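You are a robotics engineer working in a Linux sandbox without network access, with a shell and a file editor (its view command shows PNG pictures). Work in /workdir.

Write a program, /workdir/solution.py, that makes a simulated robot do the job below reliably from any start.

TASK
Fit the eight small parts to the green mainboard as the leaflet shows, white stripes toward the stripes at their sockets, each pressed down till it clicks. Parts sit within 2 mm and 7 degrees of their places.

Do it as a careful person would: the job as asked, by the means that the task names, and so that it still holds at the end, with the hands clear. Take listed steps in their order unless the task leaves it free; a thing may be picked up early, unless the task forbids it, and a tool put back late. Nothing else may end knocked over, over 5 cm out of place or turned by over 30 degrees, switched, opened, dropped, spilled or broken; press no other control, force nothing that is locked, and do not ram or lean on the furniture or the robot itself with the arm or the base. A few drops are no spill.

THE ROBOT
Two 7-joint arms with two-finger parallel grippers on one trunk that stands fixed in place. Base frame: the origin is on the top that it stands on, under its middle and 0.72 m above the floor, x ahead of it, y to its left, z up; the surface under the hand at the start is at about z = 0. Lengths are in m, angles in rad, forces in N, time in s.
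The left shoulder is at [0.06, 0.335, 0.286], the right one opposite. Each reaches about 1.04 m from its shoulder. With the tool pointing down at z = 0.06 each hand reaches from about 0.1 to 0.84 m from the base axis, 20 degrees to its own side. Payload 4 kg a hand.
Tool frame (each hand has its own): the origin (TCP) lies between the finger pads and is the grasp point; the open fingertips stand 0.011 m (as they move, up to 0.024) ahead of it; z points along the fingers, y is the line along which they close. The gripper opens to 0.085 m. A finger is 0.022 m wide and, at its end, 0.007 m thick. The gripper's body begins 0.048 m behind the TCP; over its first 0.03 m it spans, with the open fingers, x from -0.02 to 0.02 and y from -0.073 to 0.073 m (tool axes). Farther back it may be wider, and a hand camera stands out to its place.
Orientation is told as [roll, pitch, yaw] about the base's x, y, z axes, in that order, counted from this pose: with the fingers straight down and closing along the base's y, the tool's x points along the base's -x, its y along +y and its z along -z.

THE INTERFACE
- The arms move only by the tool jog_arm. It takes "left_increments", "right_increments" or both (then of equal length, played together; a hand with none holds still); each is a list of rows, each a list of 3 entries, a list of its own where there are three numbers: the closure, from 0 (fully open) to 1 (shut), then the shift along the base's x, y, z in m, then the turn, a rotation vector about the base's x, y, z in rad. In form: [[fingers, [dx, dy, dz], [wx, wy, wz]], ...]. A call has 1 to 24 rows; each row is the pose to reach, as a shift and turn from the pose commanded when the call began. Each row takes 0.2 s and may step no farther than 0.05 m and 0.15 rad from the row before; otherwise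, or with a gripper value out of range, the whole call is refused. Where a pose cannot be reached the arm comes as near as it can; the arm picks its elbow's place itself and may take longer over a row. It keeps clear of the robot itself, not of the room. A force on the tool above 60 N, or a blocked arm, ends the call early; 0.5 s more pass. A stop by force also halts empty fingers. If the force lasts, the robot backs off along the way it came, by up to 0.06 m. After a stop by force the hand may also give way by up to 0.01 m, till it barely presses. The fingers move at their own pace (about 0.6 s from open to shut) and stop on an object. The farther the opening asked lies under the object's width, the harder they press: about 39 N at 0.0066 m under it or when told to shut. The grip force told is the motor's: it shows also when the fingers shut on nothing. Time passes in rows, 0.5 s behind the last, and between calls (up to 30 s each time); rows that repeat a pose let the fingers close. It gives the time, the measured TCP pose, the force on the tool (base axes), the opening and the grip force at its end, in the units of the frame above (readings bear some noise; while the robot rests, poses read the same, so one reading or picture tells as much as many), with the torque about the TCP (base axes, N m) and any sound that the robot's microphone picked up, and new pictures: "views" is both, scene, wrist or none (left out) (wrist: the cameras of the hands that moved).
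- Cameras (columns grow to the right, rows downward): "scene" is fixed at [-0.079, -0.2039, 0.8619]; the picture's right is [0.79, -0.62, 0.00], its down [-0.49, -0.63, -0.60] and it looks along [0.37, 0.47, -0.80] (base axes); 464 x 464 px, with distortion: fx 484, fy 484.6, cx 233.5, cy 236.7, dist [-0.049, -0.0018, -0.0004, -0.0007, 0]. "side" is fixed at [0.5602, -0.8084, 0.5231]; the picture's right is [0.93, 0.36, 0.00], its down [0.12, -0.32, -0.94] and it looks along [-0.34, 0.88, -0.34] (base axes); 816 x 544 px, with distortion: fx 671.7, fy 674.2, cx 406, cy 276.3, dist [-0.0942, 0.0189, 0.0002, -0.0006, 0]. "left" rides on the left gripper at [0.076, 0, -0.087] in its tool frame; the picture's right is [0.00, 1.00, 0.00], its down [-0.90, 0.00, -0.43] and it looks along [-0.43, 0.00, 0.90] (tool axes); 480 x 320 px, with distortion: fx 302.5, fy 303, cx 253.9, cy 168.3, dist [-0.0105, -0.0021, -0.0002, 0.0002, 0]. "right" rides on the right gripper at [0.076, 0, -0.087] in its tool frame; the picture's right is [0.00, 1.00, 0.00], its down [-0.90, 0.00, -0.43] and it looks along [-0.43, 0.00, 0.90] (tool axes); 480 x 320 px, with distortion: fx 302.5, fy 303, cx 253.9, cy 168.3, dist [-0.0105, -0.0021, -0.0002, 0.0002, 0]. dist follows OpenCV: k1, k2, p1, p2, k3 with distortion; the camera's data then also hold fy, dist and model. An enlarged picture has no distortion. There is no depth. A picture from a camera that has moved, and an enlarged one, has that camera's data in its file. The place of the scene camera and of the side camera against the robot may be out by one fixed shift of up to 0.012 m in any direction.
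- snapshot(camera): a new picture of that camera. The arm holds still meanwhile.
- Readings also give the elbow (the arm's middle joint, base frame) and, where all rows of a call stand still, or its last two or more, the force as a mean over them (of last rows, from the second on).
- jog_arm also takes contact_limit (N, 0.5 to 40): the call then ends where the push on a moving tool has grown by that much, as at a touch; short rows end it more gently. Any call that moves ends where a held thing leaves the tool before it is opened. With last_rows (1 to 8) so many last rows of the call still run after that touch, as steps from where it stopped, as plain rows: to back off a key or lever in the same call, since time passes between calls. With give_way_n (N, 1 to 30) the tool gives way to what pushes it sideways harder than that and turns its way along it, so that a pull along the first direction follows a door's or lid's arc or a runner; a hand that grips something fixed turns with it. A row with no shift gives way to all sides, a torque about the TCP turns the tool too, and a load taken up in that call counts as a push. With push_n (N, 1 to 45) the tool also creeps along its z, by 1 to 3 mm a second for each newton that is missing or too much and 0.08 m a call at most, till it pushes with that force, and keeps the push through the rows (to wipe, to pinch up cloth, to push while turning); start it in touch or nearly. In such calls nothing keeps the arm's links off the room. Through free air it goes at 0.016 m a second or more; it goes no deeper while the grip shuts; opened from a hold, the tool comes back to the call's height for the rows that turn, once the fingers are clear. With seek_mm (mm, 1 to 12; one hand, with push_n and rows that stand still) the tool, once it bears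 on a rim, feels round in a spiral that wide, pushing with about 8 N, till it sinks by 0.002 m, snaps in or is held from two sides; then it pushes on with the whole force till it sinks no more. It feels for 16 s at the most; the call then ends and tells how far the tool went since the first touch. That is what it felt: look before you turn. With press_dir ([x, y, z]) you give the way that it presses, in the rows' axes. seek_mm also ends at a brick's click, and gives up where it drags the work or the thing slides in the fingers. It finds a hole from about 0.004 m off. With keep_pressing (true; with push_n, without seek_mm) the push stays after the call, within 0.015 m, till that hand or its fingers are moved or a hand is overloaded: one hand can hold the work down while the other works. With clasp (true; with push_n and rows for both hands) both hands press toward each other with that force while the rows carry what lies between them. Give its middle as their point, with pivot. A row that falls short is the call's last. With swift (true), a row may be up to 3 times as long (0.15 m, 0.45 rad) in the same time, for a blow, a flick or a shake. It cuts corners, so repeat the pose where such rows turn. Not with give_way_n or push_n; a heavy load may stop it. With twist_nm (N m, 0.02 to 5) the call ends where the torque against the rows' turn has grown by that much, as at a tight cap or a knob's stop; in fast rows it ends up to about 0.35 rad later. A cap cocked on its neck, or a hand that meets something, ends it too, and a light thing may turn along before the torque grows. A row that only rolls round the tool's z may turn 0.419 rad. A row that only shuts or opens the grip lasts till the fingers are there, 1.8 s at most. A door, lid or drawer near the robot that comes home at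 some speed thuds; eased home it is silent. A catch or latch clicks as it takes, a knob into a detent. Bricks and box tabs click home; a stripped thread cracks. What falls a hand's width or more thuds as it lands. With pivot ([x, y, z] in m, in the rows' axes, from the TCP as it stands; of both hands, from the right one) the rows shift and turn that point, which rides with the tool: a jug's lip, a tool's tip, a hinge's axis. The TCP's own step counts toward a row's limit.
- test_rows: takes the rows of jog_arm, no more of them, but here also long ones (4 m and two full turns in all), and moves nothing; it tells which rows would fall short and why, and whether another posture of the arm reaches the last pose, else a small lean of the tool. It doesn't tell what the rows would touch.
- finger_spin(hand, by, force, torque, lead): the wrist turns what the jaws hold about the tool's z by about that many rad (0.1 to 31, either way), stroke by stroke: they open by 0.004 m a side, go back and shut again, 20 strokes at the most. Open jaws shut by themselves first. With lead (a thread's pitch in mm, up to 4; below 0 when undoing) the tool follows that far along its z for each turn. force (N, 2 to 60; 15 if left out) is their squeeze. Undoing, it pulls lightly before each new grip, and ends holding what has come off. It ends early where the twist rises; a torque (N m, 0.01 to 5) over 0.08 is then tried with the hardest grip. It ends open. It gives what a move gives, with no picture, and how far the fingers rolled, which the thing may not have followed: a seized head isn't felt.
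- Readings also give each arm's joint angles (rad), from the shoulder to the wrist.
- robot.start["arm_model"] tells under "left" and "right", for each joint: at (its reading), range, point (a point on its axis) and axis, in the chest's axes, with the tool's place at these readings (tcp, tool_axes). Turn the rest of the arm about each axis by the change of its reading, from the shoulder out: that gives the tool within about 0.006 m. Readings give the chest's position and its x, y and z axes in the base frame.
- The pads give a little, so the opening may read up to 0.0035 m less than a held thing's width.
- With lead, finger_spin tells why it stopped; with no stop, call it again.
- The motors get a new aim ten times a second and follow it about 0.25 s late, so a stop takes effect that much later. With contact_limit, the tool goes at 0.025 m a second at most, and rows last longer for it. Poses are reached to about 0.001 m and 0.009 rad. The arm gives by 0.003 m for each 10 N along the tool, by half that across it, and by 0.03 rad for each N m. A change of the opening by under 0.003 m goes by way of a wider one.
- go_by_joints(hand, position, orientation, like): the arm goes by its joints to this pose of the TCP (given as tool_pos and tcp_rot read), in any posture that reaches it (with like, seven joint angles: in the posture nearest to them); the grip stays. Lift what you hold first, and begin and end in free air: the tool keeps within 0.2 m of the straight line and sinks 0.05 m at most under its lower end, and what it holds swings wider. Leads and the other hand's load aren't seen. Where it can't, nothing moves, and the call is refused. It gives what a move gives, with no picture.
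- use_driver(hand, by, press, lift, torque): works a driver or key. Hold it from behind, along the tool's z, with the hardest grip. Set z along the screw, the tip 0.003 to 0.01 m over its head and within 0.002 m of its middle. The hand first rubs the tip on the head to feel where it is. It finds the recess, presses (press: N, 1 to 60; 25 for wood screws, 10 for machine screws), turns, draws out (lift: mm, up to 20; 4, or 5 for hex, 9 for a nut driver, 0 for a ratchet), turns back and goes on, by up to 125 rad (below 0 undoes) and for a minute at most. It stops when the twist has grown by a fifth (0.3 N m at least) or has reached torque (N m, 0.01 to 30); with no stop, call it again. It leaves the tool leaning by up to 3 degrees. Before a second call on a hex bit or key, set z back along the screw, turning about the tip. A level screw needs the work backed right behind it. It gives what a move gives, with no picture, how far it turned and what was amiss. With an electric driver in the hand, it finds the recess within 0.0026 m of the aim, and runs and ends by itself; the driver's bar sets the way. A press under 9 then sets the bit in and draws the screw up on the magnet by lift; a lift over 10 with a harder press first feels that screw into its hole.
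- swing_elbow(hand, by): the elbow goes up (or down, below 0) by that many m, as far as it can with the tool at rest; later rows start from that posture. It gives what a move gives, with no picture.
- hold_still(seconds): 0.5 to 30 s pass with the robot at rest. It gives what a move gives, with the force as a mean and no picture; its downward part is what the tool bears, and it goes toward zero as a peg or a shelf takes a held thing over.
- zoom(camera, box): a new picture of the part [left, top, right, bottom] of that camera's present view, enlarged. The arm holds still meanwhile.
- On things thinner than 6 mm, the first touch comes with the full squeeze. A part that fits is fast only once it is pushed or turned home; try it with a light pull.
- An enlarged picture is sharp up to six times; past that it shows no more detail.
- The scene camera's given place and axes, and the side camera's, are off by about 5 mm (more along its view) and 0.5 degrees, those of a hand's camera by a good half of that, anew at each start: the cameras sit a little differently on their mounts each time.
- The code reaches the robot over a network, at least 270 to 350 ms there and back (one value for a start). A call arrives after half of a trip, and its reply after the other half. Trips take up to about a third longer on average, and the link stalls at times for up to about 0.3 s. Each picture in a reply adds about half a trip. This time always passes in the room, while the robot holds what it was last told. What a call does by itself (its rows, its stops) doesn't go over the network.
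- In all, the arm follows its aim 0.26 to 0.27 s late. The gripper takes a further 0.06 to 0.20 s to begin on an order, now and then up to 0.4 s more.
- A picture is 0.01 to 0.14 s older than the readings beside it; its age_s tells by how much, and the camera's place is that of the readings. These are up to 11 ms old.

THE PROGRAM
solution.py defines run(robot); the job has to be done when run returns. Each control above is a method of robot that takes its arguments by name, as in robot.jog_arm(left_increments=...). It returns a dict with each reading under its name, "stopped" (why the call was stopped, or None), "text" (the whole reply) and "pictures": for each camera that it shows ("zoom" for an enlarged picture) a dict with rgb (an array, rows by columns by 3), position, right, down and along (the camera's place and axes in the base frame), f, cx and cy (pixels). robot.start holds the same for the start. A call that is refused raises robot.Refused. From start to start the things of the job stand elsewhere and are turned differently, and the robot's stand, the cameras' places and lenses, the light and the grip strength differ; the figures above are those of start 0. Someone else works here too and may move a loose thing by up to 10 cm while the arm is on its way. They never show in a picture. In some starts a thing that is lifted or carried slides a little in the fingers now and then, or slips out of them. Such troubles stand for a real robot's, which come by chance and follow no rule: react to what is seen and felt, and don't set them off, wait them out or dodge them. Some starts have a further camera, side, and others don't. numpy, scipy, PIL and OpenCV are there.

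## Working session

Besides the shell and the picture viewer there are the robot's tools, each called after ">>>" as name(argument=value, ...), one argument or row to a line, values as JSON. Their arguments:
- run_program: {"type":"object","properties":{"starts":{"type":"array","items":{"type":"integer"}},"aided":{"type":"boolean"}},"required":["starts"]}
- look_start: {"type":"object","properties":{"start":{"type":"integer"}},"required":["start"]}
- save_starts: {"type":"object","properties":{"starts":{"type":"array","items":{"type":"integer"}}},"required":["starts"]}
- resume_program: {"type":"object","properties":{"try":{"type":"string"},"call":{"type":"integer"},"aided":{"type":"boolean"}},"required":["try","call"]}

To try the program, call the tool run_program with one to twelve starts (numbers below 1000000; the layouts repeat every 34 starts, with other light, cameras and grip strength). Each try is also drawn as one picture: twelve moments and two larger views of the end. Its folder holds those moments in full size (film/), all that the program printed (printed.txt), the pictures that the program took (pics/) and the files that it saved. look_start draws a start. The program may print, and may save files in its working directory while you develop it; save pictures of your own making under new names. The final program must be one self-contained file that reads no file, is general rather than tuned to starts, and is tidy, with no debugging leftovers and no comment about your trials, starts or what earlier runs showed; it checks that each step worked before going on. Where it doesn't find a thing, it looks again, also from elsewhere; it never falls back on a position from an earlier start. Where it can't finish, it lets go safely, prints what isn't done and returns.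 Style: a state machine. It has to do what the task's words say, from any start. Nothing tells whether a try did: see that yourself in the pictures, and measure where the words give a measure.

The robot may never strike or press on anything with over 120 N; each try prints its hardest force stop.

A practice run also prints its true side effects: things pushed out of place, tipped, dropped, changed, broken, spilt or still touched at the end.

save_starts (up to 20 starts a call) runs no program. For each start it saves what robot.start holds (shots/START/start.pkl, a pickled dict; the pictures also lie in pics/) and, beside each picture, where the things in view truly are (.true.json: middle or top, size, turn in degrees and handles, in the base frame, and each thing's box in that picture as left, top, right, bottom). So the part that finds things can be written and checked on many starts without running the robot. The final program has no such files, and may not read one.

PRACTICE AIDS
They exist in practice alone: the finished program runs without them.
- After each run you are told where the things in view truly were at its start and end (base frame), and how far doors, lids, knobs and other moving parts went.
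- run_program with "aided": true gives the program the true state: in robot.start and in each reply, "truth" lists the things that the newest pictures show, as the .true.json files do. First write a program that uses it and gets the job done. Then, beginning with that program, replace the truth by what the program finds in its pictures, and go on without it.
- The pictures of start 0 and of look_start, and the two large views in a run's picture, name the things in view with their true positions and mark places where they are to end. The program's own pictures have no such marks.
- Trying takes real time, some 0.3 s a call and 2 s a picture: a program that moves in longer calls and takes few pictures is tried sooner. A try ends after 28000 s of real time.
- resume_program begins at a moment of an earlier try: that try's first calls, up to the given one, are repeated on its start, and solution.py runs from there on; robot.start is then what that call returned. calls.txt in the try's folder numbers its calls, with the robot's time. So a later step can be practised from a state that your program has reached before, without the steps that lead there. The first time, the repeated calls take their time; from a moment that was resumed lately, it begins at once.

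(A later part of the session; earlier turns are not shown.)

>>> run_program(
  starts=[223,224,225,226,227,228,229,230,231,232,233,248],
)

```text
start 223: the program ran to its end; ended at 744 s after 314 calls; force stops 0; side effects: none; picture: runs/037_start223/film.png
truly, at the start (base frame, m): driver module middle [0.149, 0.273, 0.012], turned 87.0 degrees; driver module middle [0.375, 0.292, 0.012], turned 67.0 degrees; driver module middle [0.259, 0.526, 0.012], turned -87.0 degrees; processor module middle [0.144, 0.453, 0.01], turned -134.0 degrees; plug-in relay middle [0.121, 0.18, 0.017], turned -49.0 degrees; flat fuse middle [0.423, 0.503, 0.002], turned -80.0 degrees; motor connector middle [0.274, 0.139, 0.011], turned -29.0 degrees; power connector middle [0.116, 0.125, 0.011], turned 74.0 degrees; mainboard leaflet middle [0.55, 0.388, 0.133], turned -94.0 degrees; thumb nut middle [0.305, -0.034, 0.022], turned -90.0 degrees; thumb nut middle [0.305, -0.086, 0.022], turned -90.0 degrees; ring roller middle [0.251, -0.022, 0.019], turned -90.0 degrees; ring roller middle [0.213, -0.022, 0.019], turned -90.0 degrees; peg holder middle [0.265, -0.06, 0.008], turned -90.0 degrees; fuse holder middle [0.22, 0.455, 0.007], turned -90.0 degrees; reducer leaflet middle [0.579, -0.225, 0.133], turned -90.0 degrees
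truly, at the end (base frame, m): driver module middle [0.281, 0.285, 0.031], turned -90.0 degrees; driver module middle [0.281, 0.323, 0.031], turned -90.0 degrees; driver module middle [0.281, 0.361, 0.031], turned -90.0 degrees; processor module middle [0.232, 0.359, 0.03], turned -90.0 degrees; plug-in relay middle [0.28, 0.245, 0.036], turned -90.0 degrees; flat fuse middle [0.227, 0.322, 0.03], turned -90.0 degrees; motor connector middle [0.225, 0.283, 0.03], turned -90.0 degrees; power connector middle [0.225, 0.245, 0.03], turned -90.0 degrees
All eight parts are fitted.

start 224: the program ran to its end; ended at 457 s after 207 calls; force stops 0; side effects: none; picture: runs/037_start224/film.png
truly, at the start (base frame, m): driver module middle [0.023, 0.558, 0.012], turned -111.0 degrees; driver module middle [0.311, 0.418, 0.012], turned 5.0 degrees; driver module middle [0.348, 0.698, 0.012], turned -93.0 degrees; processor module middle [0.235, 0.73, 0.01], turned -176.0 degrees; plug-in relay middle [0.219, 0.406, 0.017], turned -128.0 degrees; flat fuse middle [0.148, 0.782, 0.002], turned 85.0 degrees; motor connector middle [0.279, 0.693, 0.011], turned -132.0 degrees; power connector middle [0.326, 0.583, 0.011], turned 52.0 degrees; reducer leaflet middle [0.529, 0.025, 0.133], turned -90.0 degrees; thumb nut middle [0.255, 0.164, 0.022], turned -90.0 degrees; lobed disc middle [0.247, -0.113, 0.022], turned -75.0 degrees; fuse holder middle [0.17, 0.705, 0.007], turned -90.0 degrees; thumb nut middle [0.255, 0.216, 0.022], turned -90.0 degrees; ring roller middle [0.201, 0.152, 0.019], turned -90.0 degrees; ring roller middle [0.201, 0.19, 0.019], turned -90.0 degrees; disc holder middle [0.215, -0.115, 0.011], turned -90.0 degrees
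truly, at the end (base frame, m): driver module middle [0.231, 0.535, 0.031], turned -90.0 degrees; driver module middle [0.231, 0.573, 0.031], turned -90.0 degrees; driver module middle [0.231, 0.611, 0.031], turned -90.0 degrees; processor module middle [0.182, 0.609, 0.03], turned -89.0 degrees; plug-in relay middle [0.23, 0.495, 0.036], turned -90.0 degrees; flat fuse middle [0.177, 0.572, 0.03], turned -90.0 degrees; motor connector middle [0.175, 0.533, 0.03], turned -90.0 degrees; power connector middle [0.175, 0.495, 0.03], turned -89.0 degrees
All eight parts are fitted.

start 225: the program ran to its end; ended at 881 s after 341 calls; force stops 0; side effects: none; picture: runs/037_start225/film.png
truly, at the start (base frame, m): driver module middle [0.215, 0.232, 0.012], turned -39.0 degrees; driver module middle [0.111, 0.091, 0.012], turned 38.0 degrees; driver module middle [0.215, -0.136, 0.012], turned 103.0 degrees; processor module middle [0.258, 0.283, 0.01], turned -175.0 degrees; plug-in relay middle [0.026, -0.197, 0.017], turned 12.0 degrees; flat fuse middle [0.331, 0.065, 0.002], turned 164.0 degrees; motor connector middle [0.212, -0.104, 0.011], turned -176.0 degrees; power connector middle [0.338, -0.107, 0.011], turned -144.0 degrees; mainboard leaflet middle [0.48, 0.146, 0.133], turned -87.0 degrees; reducer leaflet middle [0.529, -0.475, 0.133], turned -90.0 degrees; thumb nut middle [0.255, -0.336, 0.022], turned -90.0 degrees; thumb nut middle [0.255, -0.284, 0.022], turned -90.0 degrees; fuse holder middle [0.17, 0.205, 0.007], turned -90.0 degrees; ring roller middle [0.201, -0.348, 0.019], turned -90.0 degrees; peg holder middle [0.215, -0.31, 0.008], turned -90.0 degrees; ring roller middle [0.201, -0.31, 0.019], turned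 -90.0 degrees
truly, at the end (base frame, m): driver module middle [0.231, 0.111, 0.031], turned -90.0 degrees; driver module middle [0.231, 0.073, 0.031], turned -90.0 degrees; driver module middle [0.231, 0.035, 0.031], turned -90.0 degrees; processor module middle [0.182, 0.109, 0.03], turned -90.0 degrees; plug-in relay middle [0.23, -0.005, 0.036], turned -90.0 degrees; flat fuse middle [0.177, 0.072, 0.03], turned -90.0 degrees; motor connector middle [0.175, 0.033, 0.03], turned -90.0 degrees; power connector middle [0.175, -0.005, 0.03], turned -90.0 degrees
LIFT: the driver module has left its place in the fingers
ALIGN: the hand was stopped on its way to the socket
CARRY: a move was stopped: stopped (left hand): the held thing left the tool; the commanded pose is now the measured one
All eight parts are fitted.

start 226: the program ran to its end; ended at 685 s after 286 calls; force stops 0; side effects: none; picture: runs/037_start226/film.png
truly, at the start (base frame, m): driver module middle [0.078, 0.126, 0.012], turned 178.0 degrees; driver module middle [0.179, 0.213, 0.012], turned 37.0 degrees; driver module middle [0.328, -0.044, 0.012], turned 168.0 degrees; processor module middle [0.095, 0.073, 0.01], turned 18.0 degrees; plug-in relay middle [0.236, 0.168, 0.017], turned 7.0 degrees; flat fuse middle [0.064, 0.03, 0.002], turned 46.0 degrees; motor connector middle [0.337, -0.202, 0.011], turned 47.0 degrees; power connector middle [0.224, -0.173, 0.011], turned -96.0 degrees; mainboard leaflet middle [0.519, -0.084, 0.133], turned -93.0 degrees; thumb nut middle [0.255, -0.334, 0.022], turned -90.0 degrees; fuse holder middle [0.17, 0.155, 0.007], turned -90.0 degrees; thumb nut middle [0.255, -0.386, 0.022], turned -90.0 degrees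; ring roller middle [0.201, -0.322, 0.019], turned -90.0 degrees; ring roller middle [0.201, -0.36, 0.019], turned -90.0 degrees; peg holder middle [0.215, -0.36, 0.008], turned -90.0 degrees; ring roller middle [0.163, -0.322, 0.019], turned -90.0 degrees
truly, at the end (base frame, m): driver module middle [0.231, 0.061, 0.031], turned -90.0 degrees; driver module middle [0.231, 0.023, 0.031], turned -90.0 degrees; driver module middle [0.231, -0.015, 0.031], turned -90.0 degrees; processor module middle [0.182, 0.059, 0.03], turned -90.0 degrees; plug-in relay middle [0.23, -0.055, 0.036], turned -90.0 degrees; flat fuse middle [0.177, 0.022, 0.03], turned -90.0 degrees; motor connector middle [0.175, -0.017, 0.03], turned -90.0 degrees; power connector middle [0.175, -0.055, 0.03], turned -90.0 degrees
ALIGN: the hand was stopped on its way to the socket
All eight parts are fitted.

start 227: the program ran to its end; ended at 633 s after 273 calls; force stops 0; side effects: none; picture: runs/037_start227/film.png
truly, at the start (base frame, m): driver module middle [0.358, 0.37, 0.012], turned -61.0 degrees; driver module middle [0.179, 0.57, 0.012], turned 1.0 degrees; driver module middle [0.173, 0.639, 0.012], turned -76.0 degrees; processor module middle [0.303, 0.517, 0.01], turned 80.0 degrees; plug-in relay middle [0.188, 0.126, 0.017], turned 178.0 degrees; flat fuse middle [0.174, 0.703, 0.002], turned -92.0 degrees; motor connector middle [0.23, 0.209, 0.011], turned 149.0 degrees; power connector middle [0.037, 0.404, 0.011], turned -119.0 degrees; thumb nut middle [0.255, 0.016, 0.022], turned -90.0 degrees; thumb nut middle [0.255, -0.036, 0.022], turned -90.0 degrees; reducer leaflet middle [0.529, -0.175, 0.133], turned -90.0 degrees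; ring roller middle [0.201, 0.028, 0.019], turned -90.0 degrees; ring roller middle [0.201, -0.01, 0.019], turned -90.0 degrees; peg holder middle [0.215, -0.01, 0.008], turned -90.0 degrees; ring roller middle [0.201, -0.048, 0.019], turned -90.0 degrees; ring roller middle [0.163, 0.028, 0.019], turned -90.0 degrees
truly, at the end (base frame, m): driver module middle [0.231, 0.335, 0.031], turned -90.0 degrees; driver module middle [0.231, 0.373, 0.031], turned -90.0 degrees; driver module middle [0.231, 0.411, 0.031], turned -90.0 degrees; processor module middle [0.182, 0.409, 0.03], turned -91.0 degrees; plug-in relay middle [0.23, 0.295, 0.037], turned -90.0 degrees; flat fuse middle [0.177, 0.372, 0.03], turned -90.0 degrees; motor connector middle [0.175, 0.333, 0.03], turned -90.0 degrees; power connector middle [0.175, 0.295, 0.03], turned -91.0 degrees
All eight parts are fitted.

start 228: the program ran to its end; ended at 589 s after 251 calls; force stops 0; side effects: none; picture: runs/037_start228/film.png
truly, at the start (base frame, m): driver module middle [0.227, 0.539, 0.012], turned 116.0 degrees; driver module middle [0.183, 0.676, 0.012], turned -130.0 degrees; driver module middle [0.259, 0.611, 0.012], turned -29.0 degrees; processor module middle [0.313, 0.369, 0.01], turned 26.0 degrees; plug-in relay middle [0.24, 0.154, 0.017], turned 136.0 degrees; flat fuse middle [0.303, 0.465, 0.002], turned 11.0 degrees; motor connector middle [0.308, 0.153, 0.011], turned 128.0 degrees; power connector middle [0.222, 0.206, 0.011], turned 173.0 degrees; thumb nut middle [0.255, 0.016, 0.022], turned -90.0 degrees; thumb nut middle [0.255, -0.036, 0.022], turned -90.0 degrees; ring roller middle [0.201, 0.028, 0.019], turned -90.0 degrees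; ring roller middle [0.201, -0.01, 0.019], turned -90.0 degrees; peg holder middle [0.215, -0.01, 0.008], turned -90.0 degrees; reducer leaflet middle [0.529, -0.175, 0.133], turned -90.0 degrees; ring roller middle [0.201, -0.048, 0.019], turned -90.0 degrees; ring roller middle [0.163, 0.028, 0.019], turned -90.0 degrees
truly, at the end (base frame, m): driver module middle [0.231, 0.335, 0.031], turned -90.0 degrees; driver module middle [0.231, 0.411, 0.031], turned -90.0 degrees; driver module middle [0.231, 0.373, 0.031], turned -90.0 degrees; processor module middle [0.182, 0.409, 0.03], turned -90.0 degrees; plug-in relay middle [0.23, 0.295, 0.037], turned -90.0 degrees; flat fuse middle [0.177, 0.372, 0.03], turned -90.0 degrees; motor connector middle [0.175, 0.333, 0.03], turned -90.0 degrees; power connector middle [0.175, 0.295, 0.03], turned -90.0 degrees
All eight parts are fitted.

start 229: the program ran to its end; ended at 554 s after 223 calls; force stops 0; side effects: none; picture: runs/037_start229/film.png
truly, at the start (base frame, m): driver module middle [0.227, 0.249, 0.012], turned 173.0 degrees; driver module middle [0.175, 0.318, 0.012], turned -150.0 degrees; driver module middle [0.094, 0.071, 0.012], turned 36.0 degrees; processor module middle [0.336, 0.154, 0.01], turned -32.0 degrees; plug-in relay middle [0.122, -0.008, 0.017], turned 143.0 degrees; flat fuse middle [0.225, 0.302, 0.002], turned 156.0 degrees; motor connector middle [0.247, 0.2, 0.011], turned 93.0 degrees; power connector middle [0.273, -0.169, 0.011], turned 159.0 degrees; mainboard leaflet middle [0.501, 0.044, 0.133], turned -92.0 degrees; fuse holder middle [0.17, 0.205, 0.007], turned -90.0 degrees; thumb nut middle [0.255, -0.284, 0.022], turned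 -90.0 degrees; ring roller middle [0.201, -0.272, 0.019], turned -90.0 degrees; ring roller middle [0.163, -0.272, 0.019], turned -90.0 degrees; thumb nut middle [0.255, -0.336, 0.022], turned -90.0 degrees; ring roller middle [0.201, -0.31, 0.019], turned -90.0 degrees; peg holder middle [0.215, -0.31, 0.008], turned -90.0 degrees
truly, at the end (base frame, m): driver module middle [0.231, 0.111, 0.031], turned -90.0 degrees; driver module middle [0.231, 0.073, 0.031], turned -90.0 degrees; driver module middle [0.231, 0.035, 0.031], turned -90.0 degrees; processor module middle [0.182, 0.109, 0.03], turned -90.0 degrees; plug-in relay middle [0.23, -0.005, 0.036], turned -90.0 degrees; flat fuse middle [0.177, 0.072, 0.03], turned -90.0 degrees; motor connector middle [0.175, 0.033, 0.03], turned -90.0 degrees; power connector middle [0.175, -0.005, 0.03], turned -90.0 degrees
All eight parts are fitted.

start 230: the program ran to its end; ended at 588 s after 254 calls; force stops 0; side effects: none; picture: runs/037_start230/film.png
truly, at the start (base frame, m): driver module middle [0.405, 0.127, 0.012], turned 127.0 degrees; driver module middle [0.466, 0.44, 0.012], turned 3.0 degrees; driver module middle [0.244, 0.059, 0.012], turned 84.0 degrees; processor module middle [0.096, 0.508, 0.01], turned -103.0 degrees; plug-in relay middle [0.425, 0.185, 0.017], turned 118.0 degrees; flat fuse middle [0.255, 0.03, 0.002], turned -18.0 degrees; motor connector middle [0.166, -0.022, 0.011], turned -145.0 degrees; power connector middle [0.266, -0.033, 0.011], turned -149.0 degrees; thumb nut middle [0.305, -0.134, 0.022], turned -90.0 degrees; mainboard leaflet middle [0.559, 0.16, 0.133], turned -92.0 degrees; ring roller middle [0.251, -0.122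, 0.019], turned -90.0 degrees; thumb nut middle [0.305, -0.186, 0.022], turned -90.0 degrees; ring roller middle [0.213, -0.122, 0.019], turned -90.0 degrees; ring roller middle [0.251, -0.16, 0.019], turned -90.0 degrees; peg holder middle [0.265, -0.16, 0.008], turned -90.0 degrees; ring roller middle [0.213, -0.16, 0.019], turned -90.0 degrees
truly, at the end (base frame, m): driver module middle [0.281, 0.185, 0.031], turned -90.0 degrees; driver module middle [0.281, 0.261, 0.031], turned -90.0 degrees; driver module middle [0.281, 0.223, 0.031], turned -90.0 degrees; processor module middle [0.232, 0.259, 0.03], turned -89.0 degrees; plug-in relay middle [0.28, 0.145, 0.036], turned -90.0 degrees; flat fuse middle [0.227, 0.222, 0.03], turned -90.0 degrees; motor connector middle [0.225, 0.183, 0.03], turned -89.0 degrees; power connector middle [0.225, 0.145, 0.03], turned -90.0 degrees
All eight parts are fitted.

start 231: the program ran to its end; ended at 679 s after 294 calls; force stops 0; side effects: none; picture: runs/037_start231/film.png
truly, at the start (base frame, m): driver module middle [0.107, 0.65, 0.012], turned 35.0 degrees; driver module middle [0.336, 0.521, 0.012], turned -126.0 degrees; driver module middle [0.325, 0.315, 0.012], turned -64.0 degrees; processor module middle [0.251, 0.526, 0.01], turned -68.0 degrees; plug-in relay middle [0.287, 0.369, 0.017], turned -25.0 degrees; flat fuse middle [0.335, 0.479, 0.002], turned 0.0 degrees; motor connector middle [0.223, 0.197, 0.011], turned -44.0 degrees; power connector middle [0.244, 0.088, 0.011], turned -136.0 degrees; mainboard leaflet middle [0.498, 0.451, 0.133], turned -88.0 degrees; thumb nut middle [0.255, 0.016, 0.022], turned -90.0 degrees; thumb nut middle [0.255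, -0.036, 0.022], turned -90.0 degrees; ring roller middle [0.201, 0.028, 0.019], turned -90.0 degrees; ring roller middle [0.201, -0.01, 0.019], turned -90.0 degrees; peg holder middle [0.215, -0.01, 0.008], turned -90.0 degrees; ring roller middle [0.201, -0.048, 0.019], turned -90.0 degrees; ring roller middle [0.163, 0.028, 0.019], turned -90.0 degrees
truly, at the end (base frame, m): driver module middle [0.231, 0.373, 0.031], turned -91.0 degrees; driver module middle [0.231, 0.411, 0.031], turned -90.0 degrees; driver module middle [0.231, 0.335, 0.031], turned -90.0 degrees; processor module middle [0.182, 0.409, 0.03], turned -90.0 degrees; plug-in relay middle [0.23, 0.295, 0.036], turned -90.0 degrees; flat fuse middle [0.177, 0.372, 0.03], turned -90.0 degrees; motor connector middle [0.175, 0.333, 0.03], turned -90.0 degrees; power connector middle [0.175, 0.295, 0.03], turned -90.0 degrees
GRASP: the fingers did not close on the driver module as planned
REACH: the relay is no longer where it was
All eight parts are fitted.

start 232: the program ran to its end; ended at 564 s after 237 calls; force stops 0; side effects: none; picture: runs/037_start232/film.png
truly, at the start (base frame, m): driver module middle [0.349, 0.449, 0.012], turned 141.0 degrees; driver module middle [0.277, 0.378, 0.012], turned -31.0 degrees; driver module middle [0.389, 0.193, 0.012], turned -61.0 degrees; processor module middle [0.351, 0.372, 0.01], turned 19.0 degrees; plug-in relay middle [0.139, 0.002, 0.017], turned 17.0 degrees; flat fuse middle [0.334, 0.244, 0.002], turned 153.0 degrees; motor connector middle [0.209, 0.062, 0.011], turned 101.0 degrees; power connector middle [0.14, 0.184, 0.011], turned -51.0 degrees; thumb nut middle [0.305, -0.134, 0.022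], turned -90.0 degrees; ring roller middle [0.251, -0.122, 0.019], turned -90.0 degrees; thumb nut middle [0.305, -0.186, 0.022], turned -90.0 degrees; ring roller middle [0.213, -0.122, 0.019], turned -90.0 degrees; ring roller middle [0.251, -0.16, 0.019], turned -90.0 degrees; peg holder middle [0.265, -0.16, 0.008], turned -90.0 degrees; mainboard leaflet middle [0.541, 0.239, 0.133], turned -91.0 degrees; ring roller middle [0.213, -0.16, 0.019], turned -90.0 degrees
truly, at the end (base frame, m): driver module middle [0.281, 0.185, 0.031], turned -90.0 degrees; driver module middle [0.281, 0.261, 0.031], turned -90.0 degrees; driver module middle [0.281, 0.223, 0.031], turned -90.0 degrees; processor module middle [0.232, 0.259, 0.03], turned -90.0 degrees; plug-in relay middle [0.28, 0.145, 0.036], turned -90.0 degrees; flat fuse middle [0.227, 0.222, 0.03], turned -90.0 degrees; motor connector middle [0.225, 0.183, 0.03], turned -90.0 degrees; power connector middle [0.225, 0.145, 0.03], turned -90.0 degrees
All eight parts are fitted.

start 233: the program ran to its end; ended at 958 s after 397 calls; force stops 0; side effects: none; picture: runs/037_start233/film.png
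truly, at the start (base frame, m): driver module middle [0.137, 0.289, 0.012], turned 46.0 degrees; driver module middle [0.121, 0.407, 0.012], turned 120.0 degrees; driver module middle [0.302, 0.352, 0.012], turned 15.0 degrees; processor module middle [0.426, 0.423, 0.01], turned -57.0 degrees; plug-in relay middle [0.372, 0.354, 0.017], turned 43.0 degrees; flat fuse middle [0.252, 0.48, 0.002], turned -61.0 degrees; motor connector middle [0.38, 0.251, 0.011], turned -94.0 degrees; power connector middle [0.142, 0.157, 0.011], turned 84.0 degrees; mainboard leaflet middle [0.527, 0.152, 0.133], turned -92.0 degrees; thumb nut middle [0.305, -0.134, 0.022], turned -90.0 degrees; ring roller middle [0.251, -0.122, 0.019], turned -90.0 degrees; thumb nut middle [0.305, -0.186, 0.022], turned -90.0 degrees; ring roller middle [0.213, -0.122, 0.019], turned -90.0 degrees; ring roller middle [0.251, -0.16, 0.019], turned -90.0 degrees; peg holder middle [0.265, -0.16, 0.008], turned -90.0 degrees; ring roller middle [0.213, -0.16, 0.019], turned -90.0 degrees
truly, at the end (base frame, m): driver module middle [0.281, 0.223, 0.031], turned -90.0 degrees; driver module middle [0.281, 0.185, 0.031], turned -90.0 degrees; driver module middle [0.281, 0.261, 0.031], turned -90.0 degrees; processor module middle [0.232, 0.259, 0.03], turned -90.0 degrees; plug-in relay middle [0.28, 0.145, 0.036], turned -90.0 degrees; flat fuse middle [0.227, 0.222, 0.03], turned 90.0 degrees; motor connector middle [0.225, 0.183, 0.03], turned -90.0 degrees; power connector middle [0.225, 0.145, 0.03], turned -90.0 degrees
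CARRY: a move was stopped: stopped (right hand): the held thing left the tool; the commanded pose is now the measured one
ALIGN: the hand was stopped on its way to the socket
CARRY: a move was stopped: stopped (left hand): the held thing left the tool; the commanded pose is now the measured one
CARRY: a move was stopped: stopped (left hand): the held thing left the tool; the commanded pose is now the measured one
All eight parts are fitted.

start 248: the program ran to its end; ended at 1540 s after 617 calls; force stops 0; side effects: ab fuse on the floor; picture: runs/037_start248/film.png
truly, at the start (base frame, m): driver module middle [0.223, 0.309, 0.012], turned 144.0 degrees; driver module middle [0.102, 0.033, 0.012], turned -171.0 degrees; driver module middle [0.351, -0.048, 0.012], turned -136.0 degrees; processor module middle [0.332, 0.15, 0.01], turned 165.0 degrees; plug-in relay middle [0.217, -0.191, 0.017], turned -62.0 degrees; flat fuse middle [0.274, 0.282, 0.002], turned 11.0 degrees; motor connector middle [0.126, -0.02, 0.011], turned -162.0 degrees; power connector middle [0.229, 0.166, 0.011], turned 119.0 degrees; mainboard leaflet middle [0.496, 0.156, 0.133], turned -93.0 degrees; thumb nut middle [0.255, -0.284, 0.022], turned -90.0 degrees; fuse holder middle [0.17, 0.205, 0.007], turned -90.0 degrees; ring roller middle [0.201, -0.272, 0.019], turned -90.0 degrees; thumb nut middle [0.255, -0.336, 0.022], turned -90.0 degrees; ring roller middle [0.163, -0.272, 0.019], turned -90.0 degrees; ring roller middle [0.201, -0.31, 0.019], turned -90.0 degrees; peg holder middle [0.215, -0.31, 0.008], turned -90.0 degrees
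truly, at the end (base frame, m): driver module middle [0.231, 0.111, 0.031], turned -90.0 degrees; driver module middle [0.231, 0.073, 0.031], turned -90.0 degrees; driver module middle [0.231, 0.035, 0.031], turned -90.0 degrees; processor module middle [0.182, 0.109, 0.03], turned -90.0 degrees; plug-in relay middle [0.23, -0.005, 0.036], turned -90.0 degrees; motor connector middle [0.126, -0.02, 0.011], turned -162.0 degrees; power connector middle [0.229, 0.166, 0.011], turned 119.0 degrees
CARRY: a move was stopped: stopped (right hand): the held thing left the tool; the commanded pose is now the measured one
SURVEY: no flat fuse was found
SURVEY: no flat fuse was found
SURVEY: no flat fuse was found
SURVEY: no flat fuse was found
SURVEY: no flat fuse was found
SURVEY: no flat fuse was found
SURVEY: no flat fuse was found
SURVEY: no flat fuse was found
SURVEY: no flat fuse was found
SURVEY: no flat fuse was found
SURVEY: no flat fuse was found
SURVEY: no flat fuse was found
Not fitted: flat fuse, motor connector, power connector
```

```bash
cd /workdir; md5sum solution.py; wc -l solution.py; ls runs | tail -20; ls runs/037_start248; cat runs/037_start248/printed.txt | tail -40
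```

```text
9cf99660e4b210baba8ecb55ed216ff0  solution.py
2285 solution.py
035_start219
035_start220
035_start221
035_start222
036_start209
036_start212
036_start213
036_start214
037_start223
037_start224
037_start225
037_start226
037_start227
037_start228
037_start229
037_start230
037_start231
037_start232
037_start233
037_start248
calls.txt
film
film.png
pics
printed.txt
solution.py
CARRY: a move was stopped: stopped (right hand): the held thing left the tool; the commanded pose is now the measured one
SURVEY: no flat fuse was found
SURVEY: no flat fuse was found
SURVEY: no flat fuse was found
SURVEY: no flat fuse was found
SURVEY: no flat fuse was found
SURVEY: no flat fuse was found
SURVEY: no flat fuse was found
SURVEY: no flat fuse was found
SURVEY: no flat fuse was found
SURVEY: no flat fuse was found
SURVEY: no flat fuse was found
SURVEY: no flat fuse was found
Not fitted: flat fuse, motor connector, power connector
```

View /workdir/runs/037_start248/film.png

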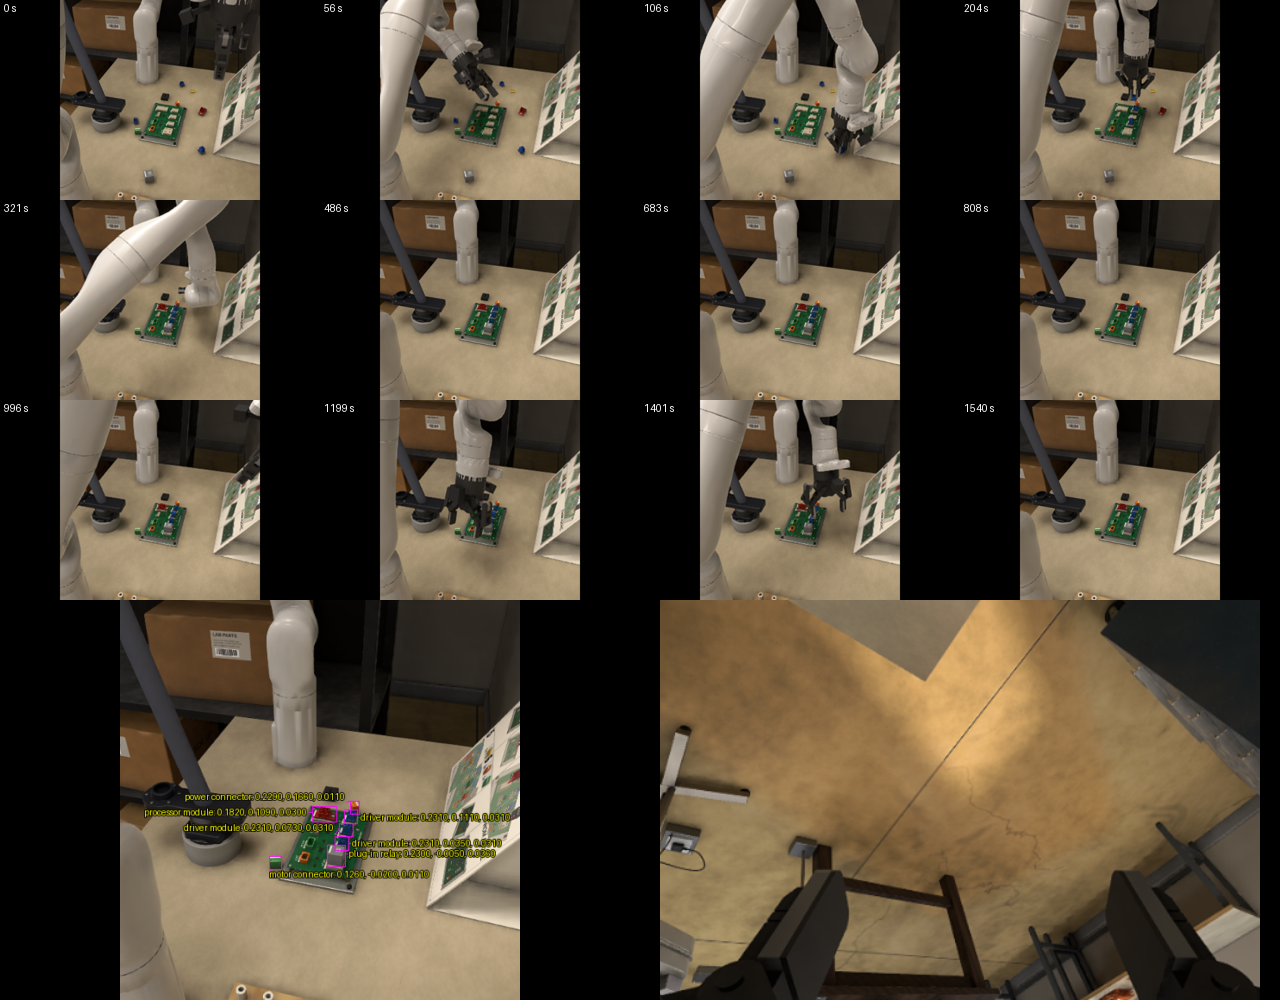

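```bash
cd /workdir; grep -n "left the tool" -B14 -A6 runs/037_start248/calls.txt | cut -c1-330; ls runs/037_start248/pics | wc -l
```

```text
524
```

```bash
cd /workdir; head -5 runs/037_start248/calls.txt | cut -c1-300; awk '{print}' runs/037_start248/calls.txt | cut -c1-220 | grep -n -E " (29[0-9]|3[0-4][0-9])\.[0-9] ?s" | head -70
```

```text
1 1.6 s zoom
2 6.3 s go_by_joints
3 9.2 s go_by_joints
4 12.0 s go_by_joints
5 14.8 s go_by_joints
127:127 299.2 s jog_arm
128:128 300.8 s jog_arm
129:129 303.0 s jog_arm
130:130 303.4 s zoom
131:131 306.3 s go_by_joints
132:132 311.3 s go_by_joints
133:133 311.7 s zoom
134:134 312.4 s snapshot
135:135 316.2 s jog_arm
136:136 318.8 s jog_arm
137:137 320.8 s jog_arm
138:138 322.9 s jog_arm
139:139 324.7 s jog_arm
140:140 325.0 s zoom
141:141 330.0 s go_by_joints
142:142 331.6 s jog_arm
143:143 338.7 s go_by_joints
144:144 340.8 s jog_arm
145:145 341.1 s snapshot
146:146 343.0 s go_by_joints
147:147 343.3 s snapshot
148:148 345.8 s go_by_joints
149:149 346.1 s snapshot
150:150 348.7 s go_by_joints
151:151 349.1 s snapshot
```

```bash
cd /workdir; ls src; wc -l src/*; grep -n "go_by_joints" -r src
```

```text
a_head.py
b_shape.py
c_models.py
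d_view.py
e_search.py
f_find.py
g_arm.py
h_plan.py
i_rig.py
j_job.py
    84 src/a_head.py
    81 src/b_shape.py
   102 src/c_models.py
   185 src/d_view.py
    35 src/e_search.py
   310 src/f_find.py
   179 src/g_arm.py
   533 src/h_plan.py
   150 src/i_rig.py
   626 src/j_job.py
  2285 total
src/i_rig.py:109:            stopped = self.command(self.robot.go_by_joints, hand, tool, hand=hand, position=tool[:3, 3].tolist(),
```

```bash
cd /workdir; cat src/a_head.py src/i_rig.py
```

```text
"""Fits the eight small parts to the mainboard in the leaflet's order.

Vision: the board and the parts are box models whose colours and edges are matched to the
hand cameras' pictures; each hand camera is calibrated on the board. Motion: grasps, postures
and paths are chosen with an arm model and a clearance model. The job is the state machine Job.
Poses are 4 x 4 matrices in the base frame; the box models are written in mm.
"""
import contextlib
import dataclasses
import enum
import functools
import itertools
import math

import cv2
import numpy as np
from scipy.optimize import least_squares
from scipy.sparse.csgraph import dijkstra
from scipy.spatial import ConvexHull
from scipy.spatial.transform import Rotation

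MM = 0.001
X, Y, Z = np.eye(3)
HANDS = ("left", "right")


def other_hand(hand):
    return {"left": "right", "right": "left"}.get(hand)


def turn(vector):
    return cv2.Rodrigues(np.asarray(vector, float))[0]


def turn_vector(matrix):
    return Rotation.from_matrix(matrix[:3, :3]).as_rotvec()


def pose(position=(0, 0, 0), rotation=None):
    out = np.eye(4)
    out[:3, 3] = position
    if rotation is not None:
        out[:3, :3] = rotation
    return out


def inverse(frame):
    return pose(-frame[:3, :3].T @ frame[:3, 3], frame[:3, :3].T)


def apply(frame, points):
    return np.asarray(points) @ frame[:3, :3].T + frame[:3, 3]


def shifted(frame, shift):
    return pose(frame[:3, 3] + shift, frame[:3, :3])


def level(frame):
    """The frame laid flat on the table."""
    return pose(frame[:3, 3] * (1, 1, 0), turn(math.atan2(frame[1, 0], frame[0, 0]) * Z))


def nudged(frame, step, pivot):
    """The frame shifted by step[:3] and turned by step[3:] about the pivot."""
    rotation = turn(step[3:])
    return pose(pivot + step[:3] + rotation @ (frame[:3, 3] - pivot), rotation @ frame[:3, :3])


def apart(first, second):
    """Distance and angle between two poses."""
    cosine = (np.trace(first[:3, :3].T @ second[:3, :3]) - 1) / 2
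    return np.linalg.norm(first[:3, 3] - second[:3, 3]), math.acos(np.clip(cosine, -1, 1))


def alike(first, second, distance, angle):
    """Whether two poses differ by less than a distance and an angle."""
    return bool(np.all(np.less(apart(first, second), (distance, angle))))


def unit(vectors):
    return vectors / np.maximum(np.linalg.norm(vectors, axis=-1, keepdims=True), 1e-12)


# ---------------------------------------------------------------- the robot

GIVE = 0.00025      # m for each N on the tool


class Setback(Exception):
    """A step did not work."""


class NoRoute(Setback):
    """No free way leads to a posture."""


class Refusal(Setback):
    """The robot would not make a move."""


def finger_shape(opening):
    """The fingers as the hand's camera sees them; they leave the edges of a held part free."""
    pad, tip = opening / 2 / MM, tip_reach(opening) / MM
    boxes = []
    for side in (-1, 1):
        boxes += [box("hand", 0, side * (pad + 4.5), 22, 7, tip - 40, tip - 0.5),
                  box("hand", 0, side * (pad + 10), 18, 9, tip - 40, tip - 3),
                  box("hand", 0, side * (pad + 22), 36, 42, -70, tip - 34)]
    return Shape(boxes, 100)


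class Rig:
    """The robot's controls and cameras in terms of poses."""

    def __init__(self, robot):
        self.robot, self.reading = robot, robot.start
        self.aim = {hand: self.tool(hand) for hand in HANDS}
        self.closure = dict.fromkeys(HANDS, 0.0)
        self.clicked = False    # set by every click that is heard
        self.pictures = dict(robot.start["pictures"])
        self.fixed_cameras = [name for name in ("scene", "side") if name in self.pictures]
        self.mount = dict.fromkeys(HANDS, NOMINAL_MOUNT)
        self.mount.update({name: told_camera(self.pictures[name]) for name in self.fixed_cameras})

    def tool(self, hand):
        rotation = Rotation.from_euler("xyz", self.reading[f"{hand}_tcp_rot"]).as_matrix()
        return pose(self.reading[f"{hand}_tool_pos"], rotation @ TOOL_DOWN)

    def joints(self, hand):
        return np.array(self.reading[f"{hand}_joint angles"], float)

    def opening(self, hand):
        return float(np.clip(self.reading[f"{hand}_gripper_width"], 0, FULL_OPENING))

    def force(self, hand):
        return np.array(self.reading[f"{hand}_wrist_force"], float)

    def command(self, control, hand, target, /, **arguments):
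        """Makes a call that moves a hand to the target; returns why it stopped early, or None."""
        try:
            self.reading = control(**arguments)
        except self.robot.Refused as refusal:
            raise Refusal(f"a move was refused: {refusal}") from refusal
        stopped = self.reading["stopped"]
        self.clicked |= any(word in str(self.reading.get("heard")) for word in ("snap", "click"))
        distance, angle = apart(self.tool(hand), target)
        self.aim[hand] = self.tool(hand) if stopped or distance > 0.006 or angle > 0.06 else target
        return stopped

    def jog(self, hand, waypoints, pace=0.02, **options):
        """Moves along straight lines through the poses, by at most `pace` a row."""
        origin = last = self.aim[hand]
        rows = []
        for target in waypoints:
            step = np.r_[target[:3, 3] - last[:3, 3], turn_vector(target @ inverse(last))]
            count = math.ceil(max(np.linalg.norm(step[:3]) / pace, np.linalg.norm(step[3:]) / 0.1, 1))
            count = min(count, 24 // len(waypoints))
            for share in np.arange(1, count + 1) / count:
                frame = nudged(last, share * step, last[:3, 3])
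                rows.append([self.closure[hand], (frame[:3, 3] - origin[:3, 3]).tolist(),
                             turn_vector(frame @ inverse(origin)).tolist()])
            last = target
        return self.command(self.robot.jog_arm, hand, last, **{f"{hand}_increments": rows}, **options)

    def set_opening(self, hand, opening):
        self.closure[hand] = float(np.clip(1 - opening / FULL_OPENING, 0, 1))
        self.jog(hand, [self.aim[hand]] * 3)

    def settle(self, hand, target, tolerance):
        """Corrects what is left between the measured pose and the target."""
        for gain in (0.8, 0.6, 0.5):
            tool = self.tool(hand)
            distance, angle = apart(tool, target)
            if distance < tolerance and angle < 0.02:
                return
            step = gain * np.r_[target[:3, 3] - tool[:3, 3], turn_vector(target @ inverse(tool))]
            if self.jog(hand, [nudged(self.aim[hand], step, self.aim[hand][:3, 3])], contact_limit=6):
                return

    def press_down(self, hand, force, **seek):
        """Presses down, feeling for a hole if told to, and takes the push off again."""
        self.jog(hand, [self.aim[hand]] * (3 if seek else 10), push_n=force, press_dir=[0, 0, -1], **seek)
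        if not self.reading["stopped"]:
            self.aim[hand] = shifted(self.tool(hand), -GIVE * self.force(hand))
            self.jog(hand, [self.tool(hand)])

    def go_to(self, hand, joints, halvings=2):
        """Goes by the joints to a posture; a step that is refused is made in smaller ones."""
        tool = forward(hand, joints)[2]
        angles = Rotation.from_matrix(tool[:3, :3] @ TOOL_DOWN).as_euler("xyz")
        try:
            stopped = self.command(self.robot.go_by_joints, hand, tool, hand=hand, position=tool[:3, 3].tolist(),
                                   orientation=angles.tolist(), like=joints.tolist())
        except Refusal:
            if halvings:
                self.go_to(hand, (self.joints(hand) + joints) / 2, halvings - 1)
                return self.go_to(hand, joints, halvings - 1)
            stopped = self.jog(hand, [tool])
            if not alike(self.tool(hand), tool, 0.01, 0.08):
                raise
        if stopped:
            raise Setback(f"a move was stopped: {stopped}")

    def follow(self, hand, path):
        """Goes through the postures, in steps that keep the tool near its line."""
        for goal in path:
            start = self.joints(hand)
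            count = math.ceil(max(swing(start, goal) / 1.1, abs(goal[6] - start[6]) / 2.8, 1))
            for joints in np.linspace(start, goal, count + 1)[1:]:
                self.go_to(hand, joints)

    def view(self, camera, picture=None):
        """A picture of the camera as it stands now; by default its last whole one."""
        picture = picture or self.pictures[camera]
        if camera not in HANDS:
            return View(picture, self.mount[camera])
        tool = self.tool(camera)
        return View(picture, tool @ self.mount[camera], [(finger_shape(self.opening(camera)), tool)])

    def snapshot(self, camera):
        self.pictures[camera] = self.robot.snapshot(camera=camera)["pictures"][camera]
        return self.view(camera)

    def zoom(self, camera, point, radius):
        """An enlarged picture that shows at least this radius about a point."""
        whole = self.view(camera)
        share = np.clip(2 * radius / whole.pixel_size(point) / whole.size.min(), 1 / 6, 1)
        half = share * whole.size / 2
        centre = np.clip(whole.project(point), half, whole.size - half)
        frame = np.rint(np.r_[centre - half, centre + half]).astype(int).tolist()
        return self.view(camera, self.robot.zoom(camera=camera, box=frame)["pictures"]["zoom"])
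```

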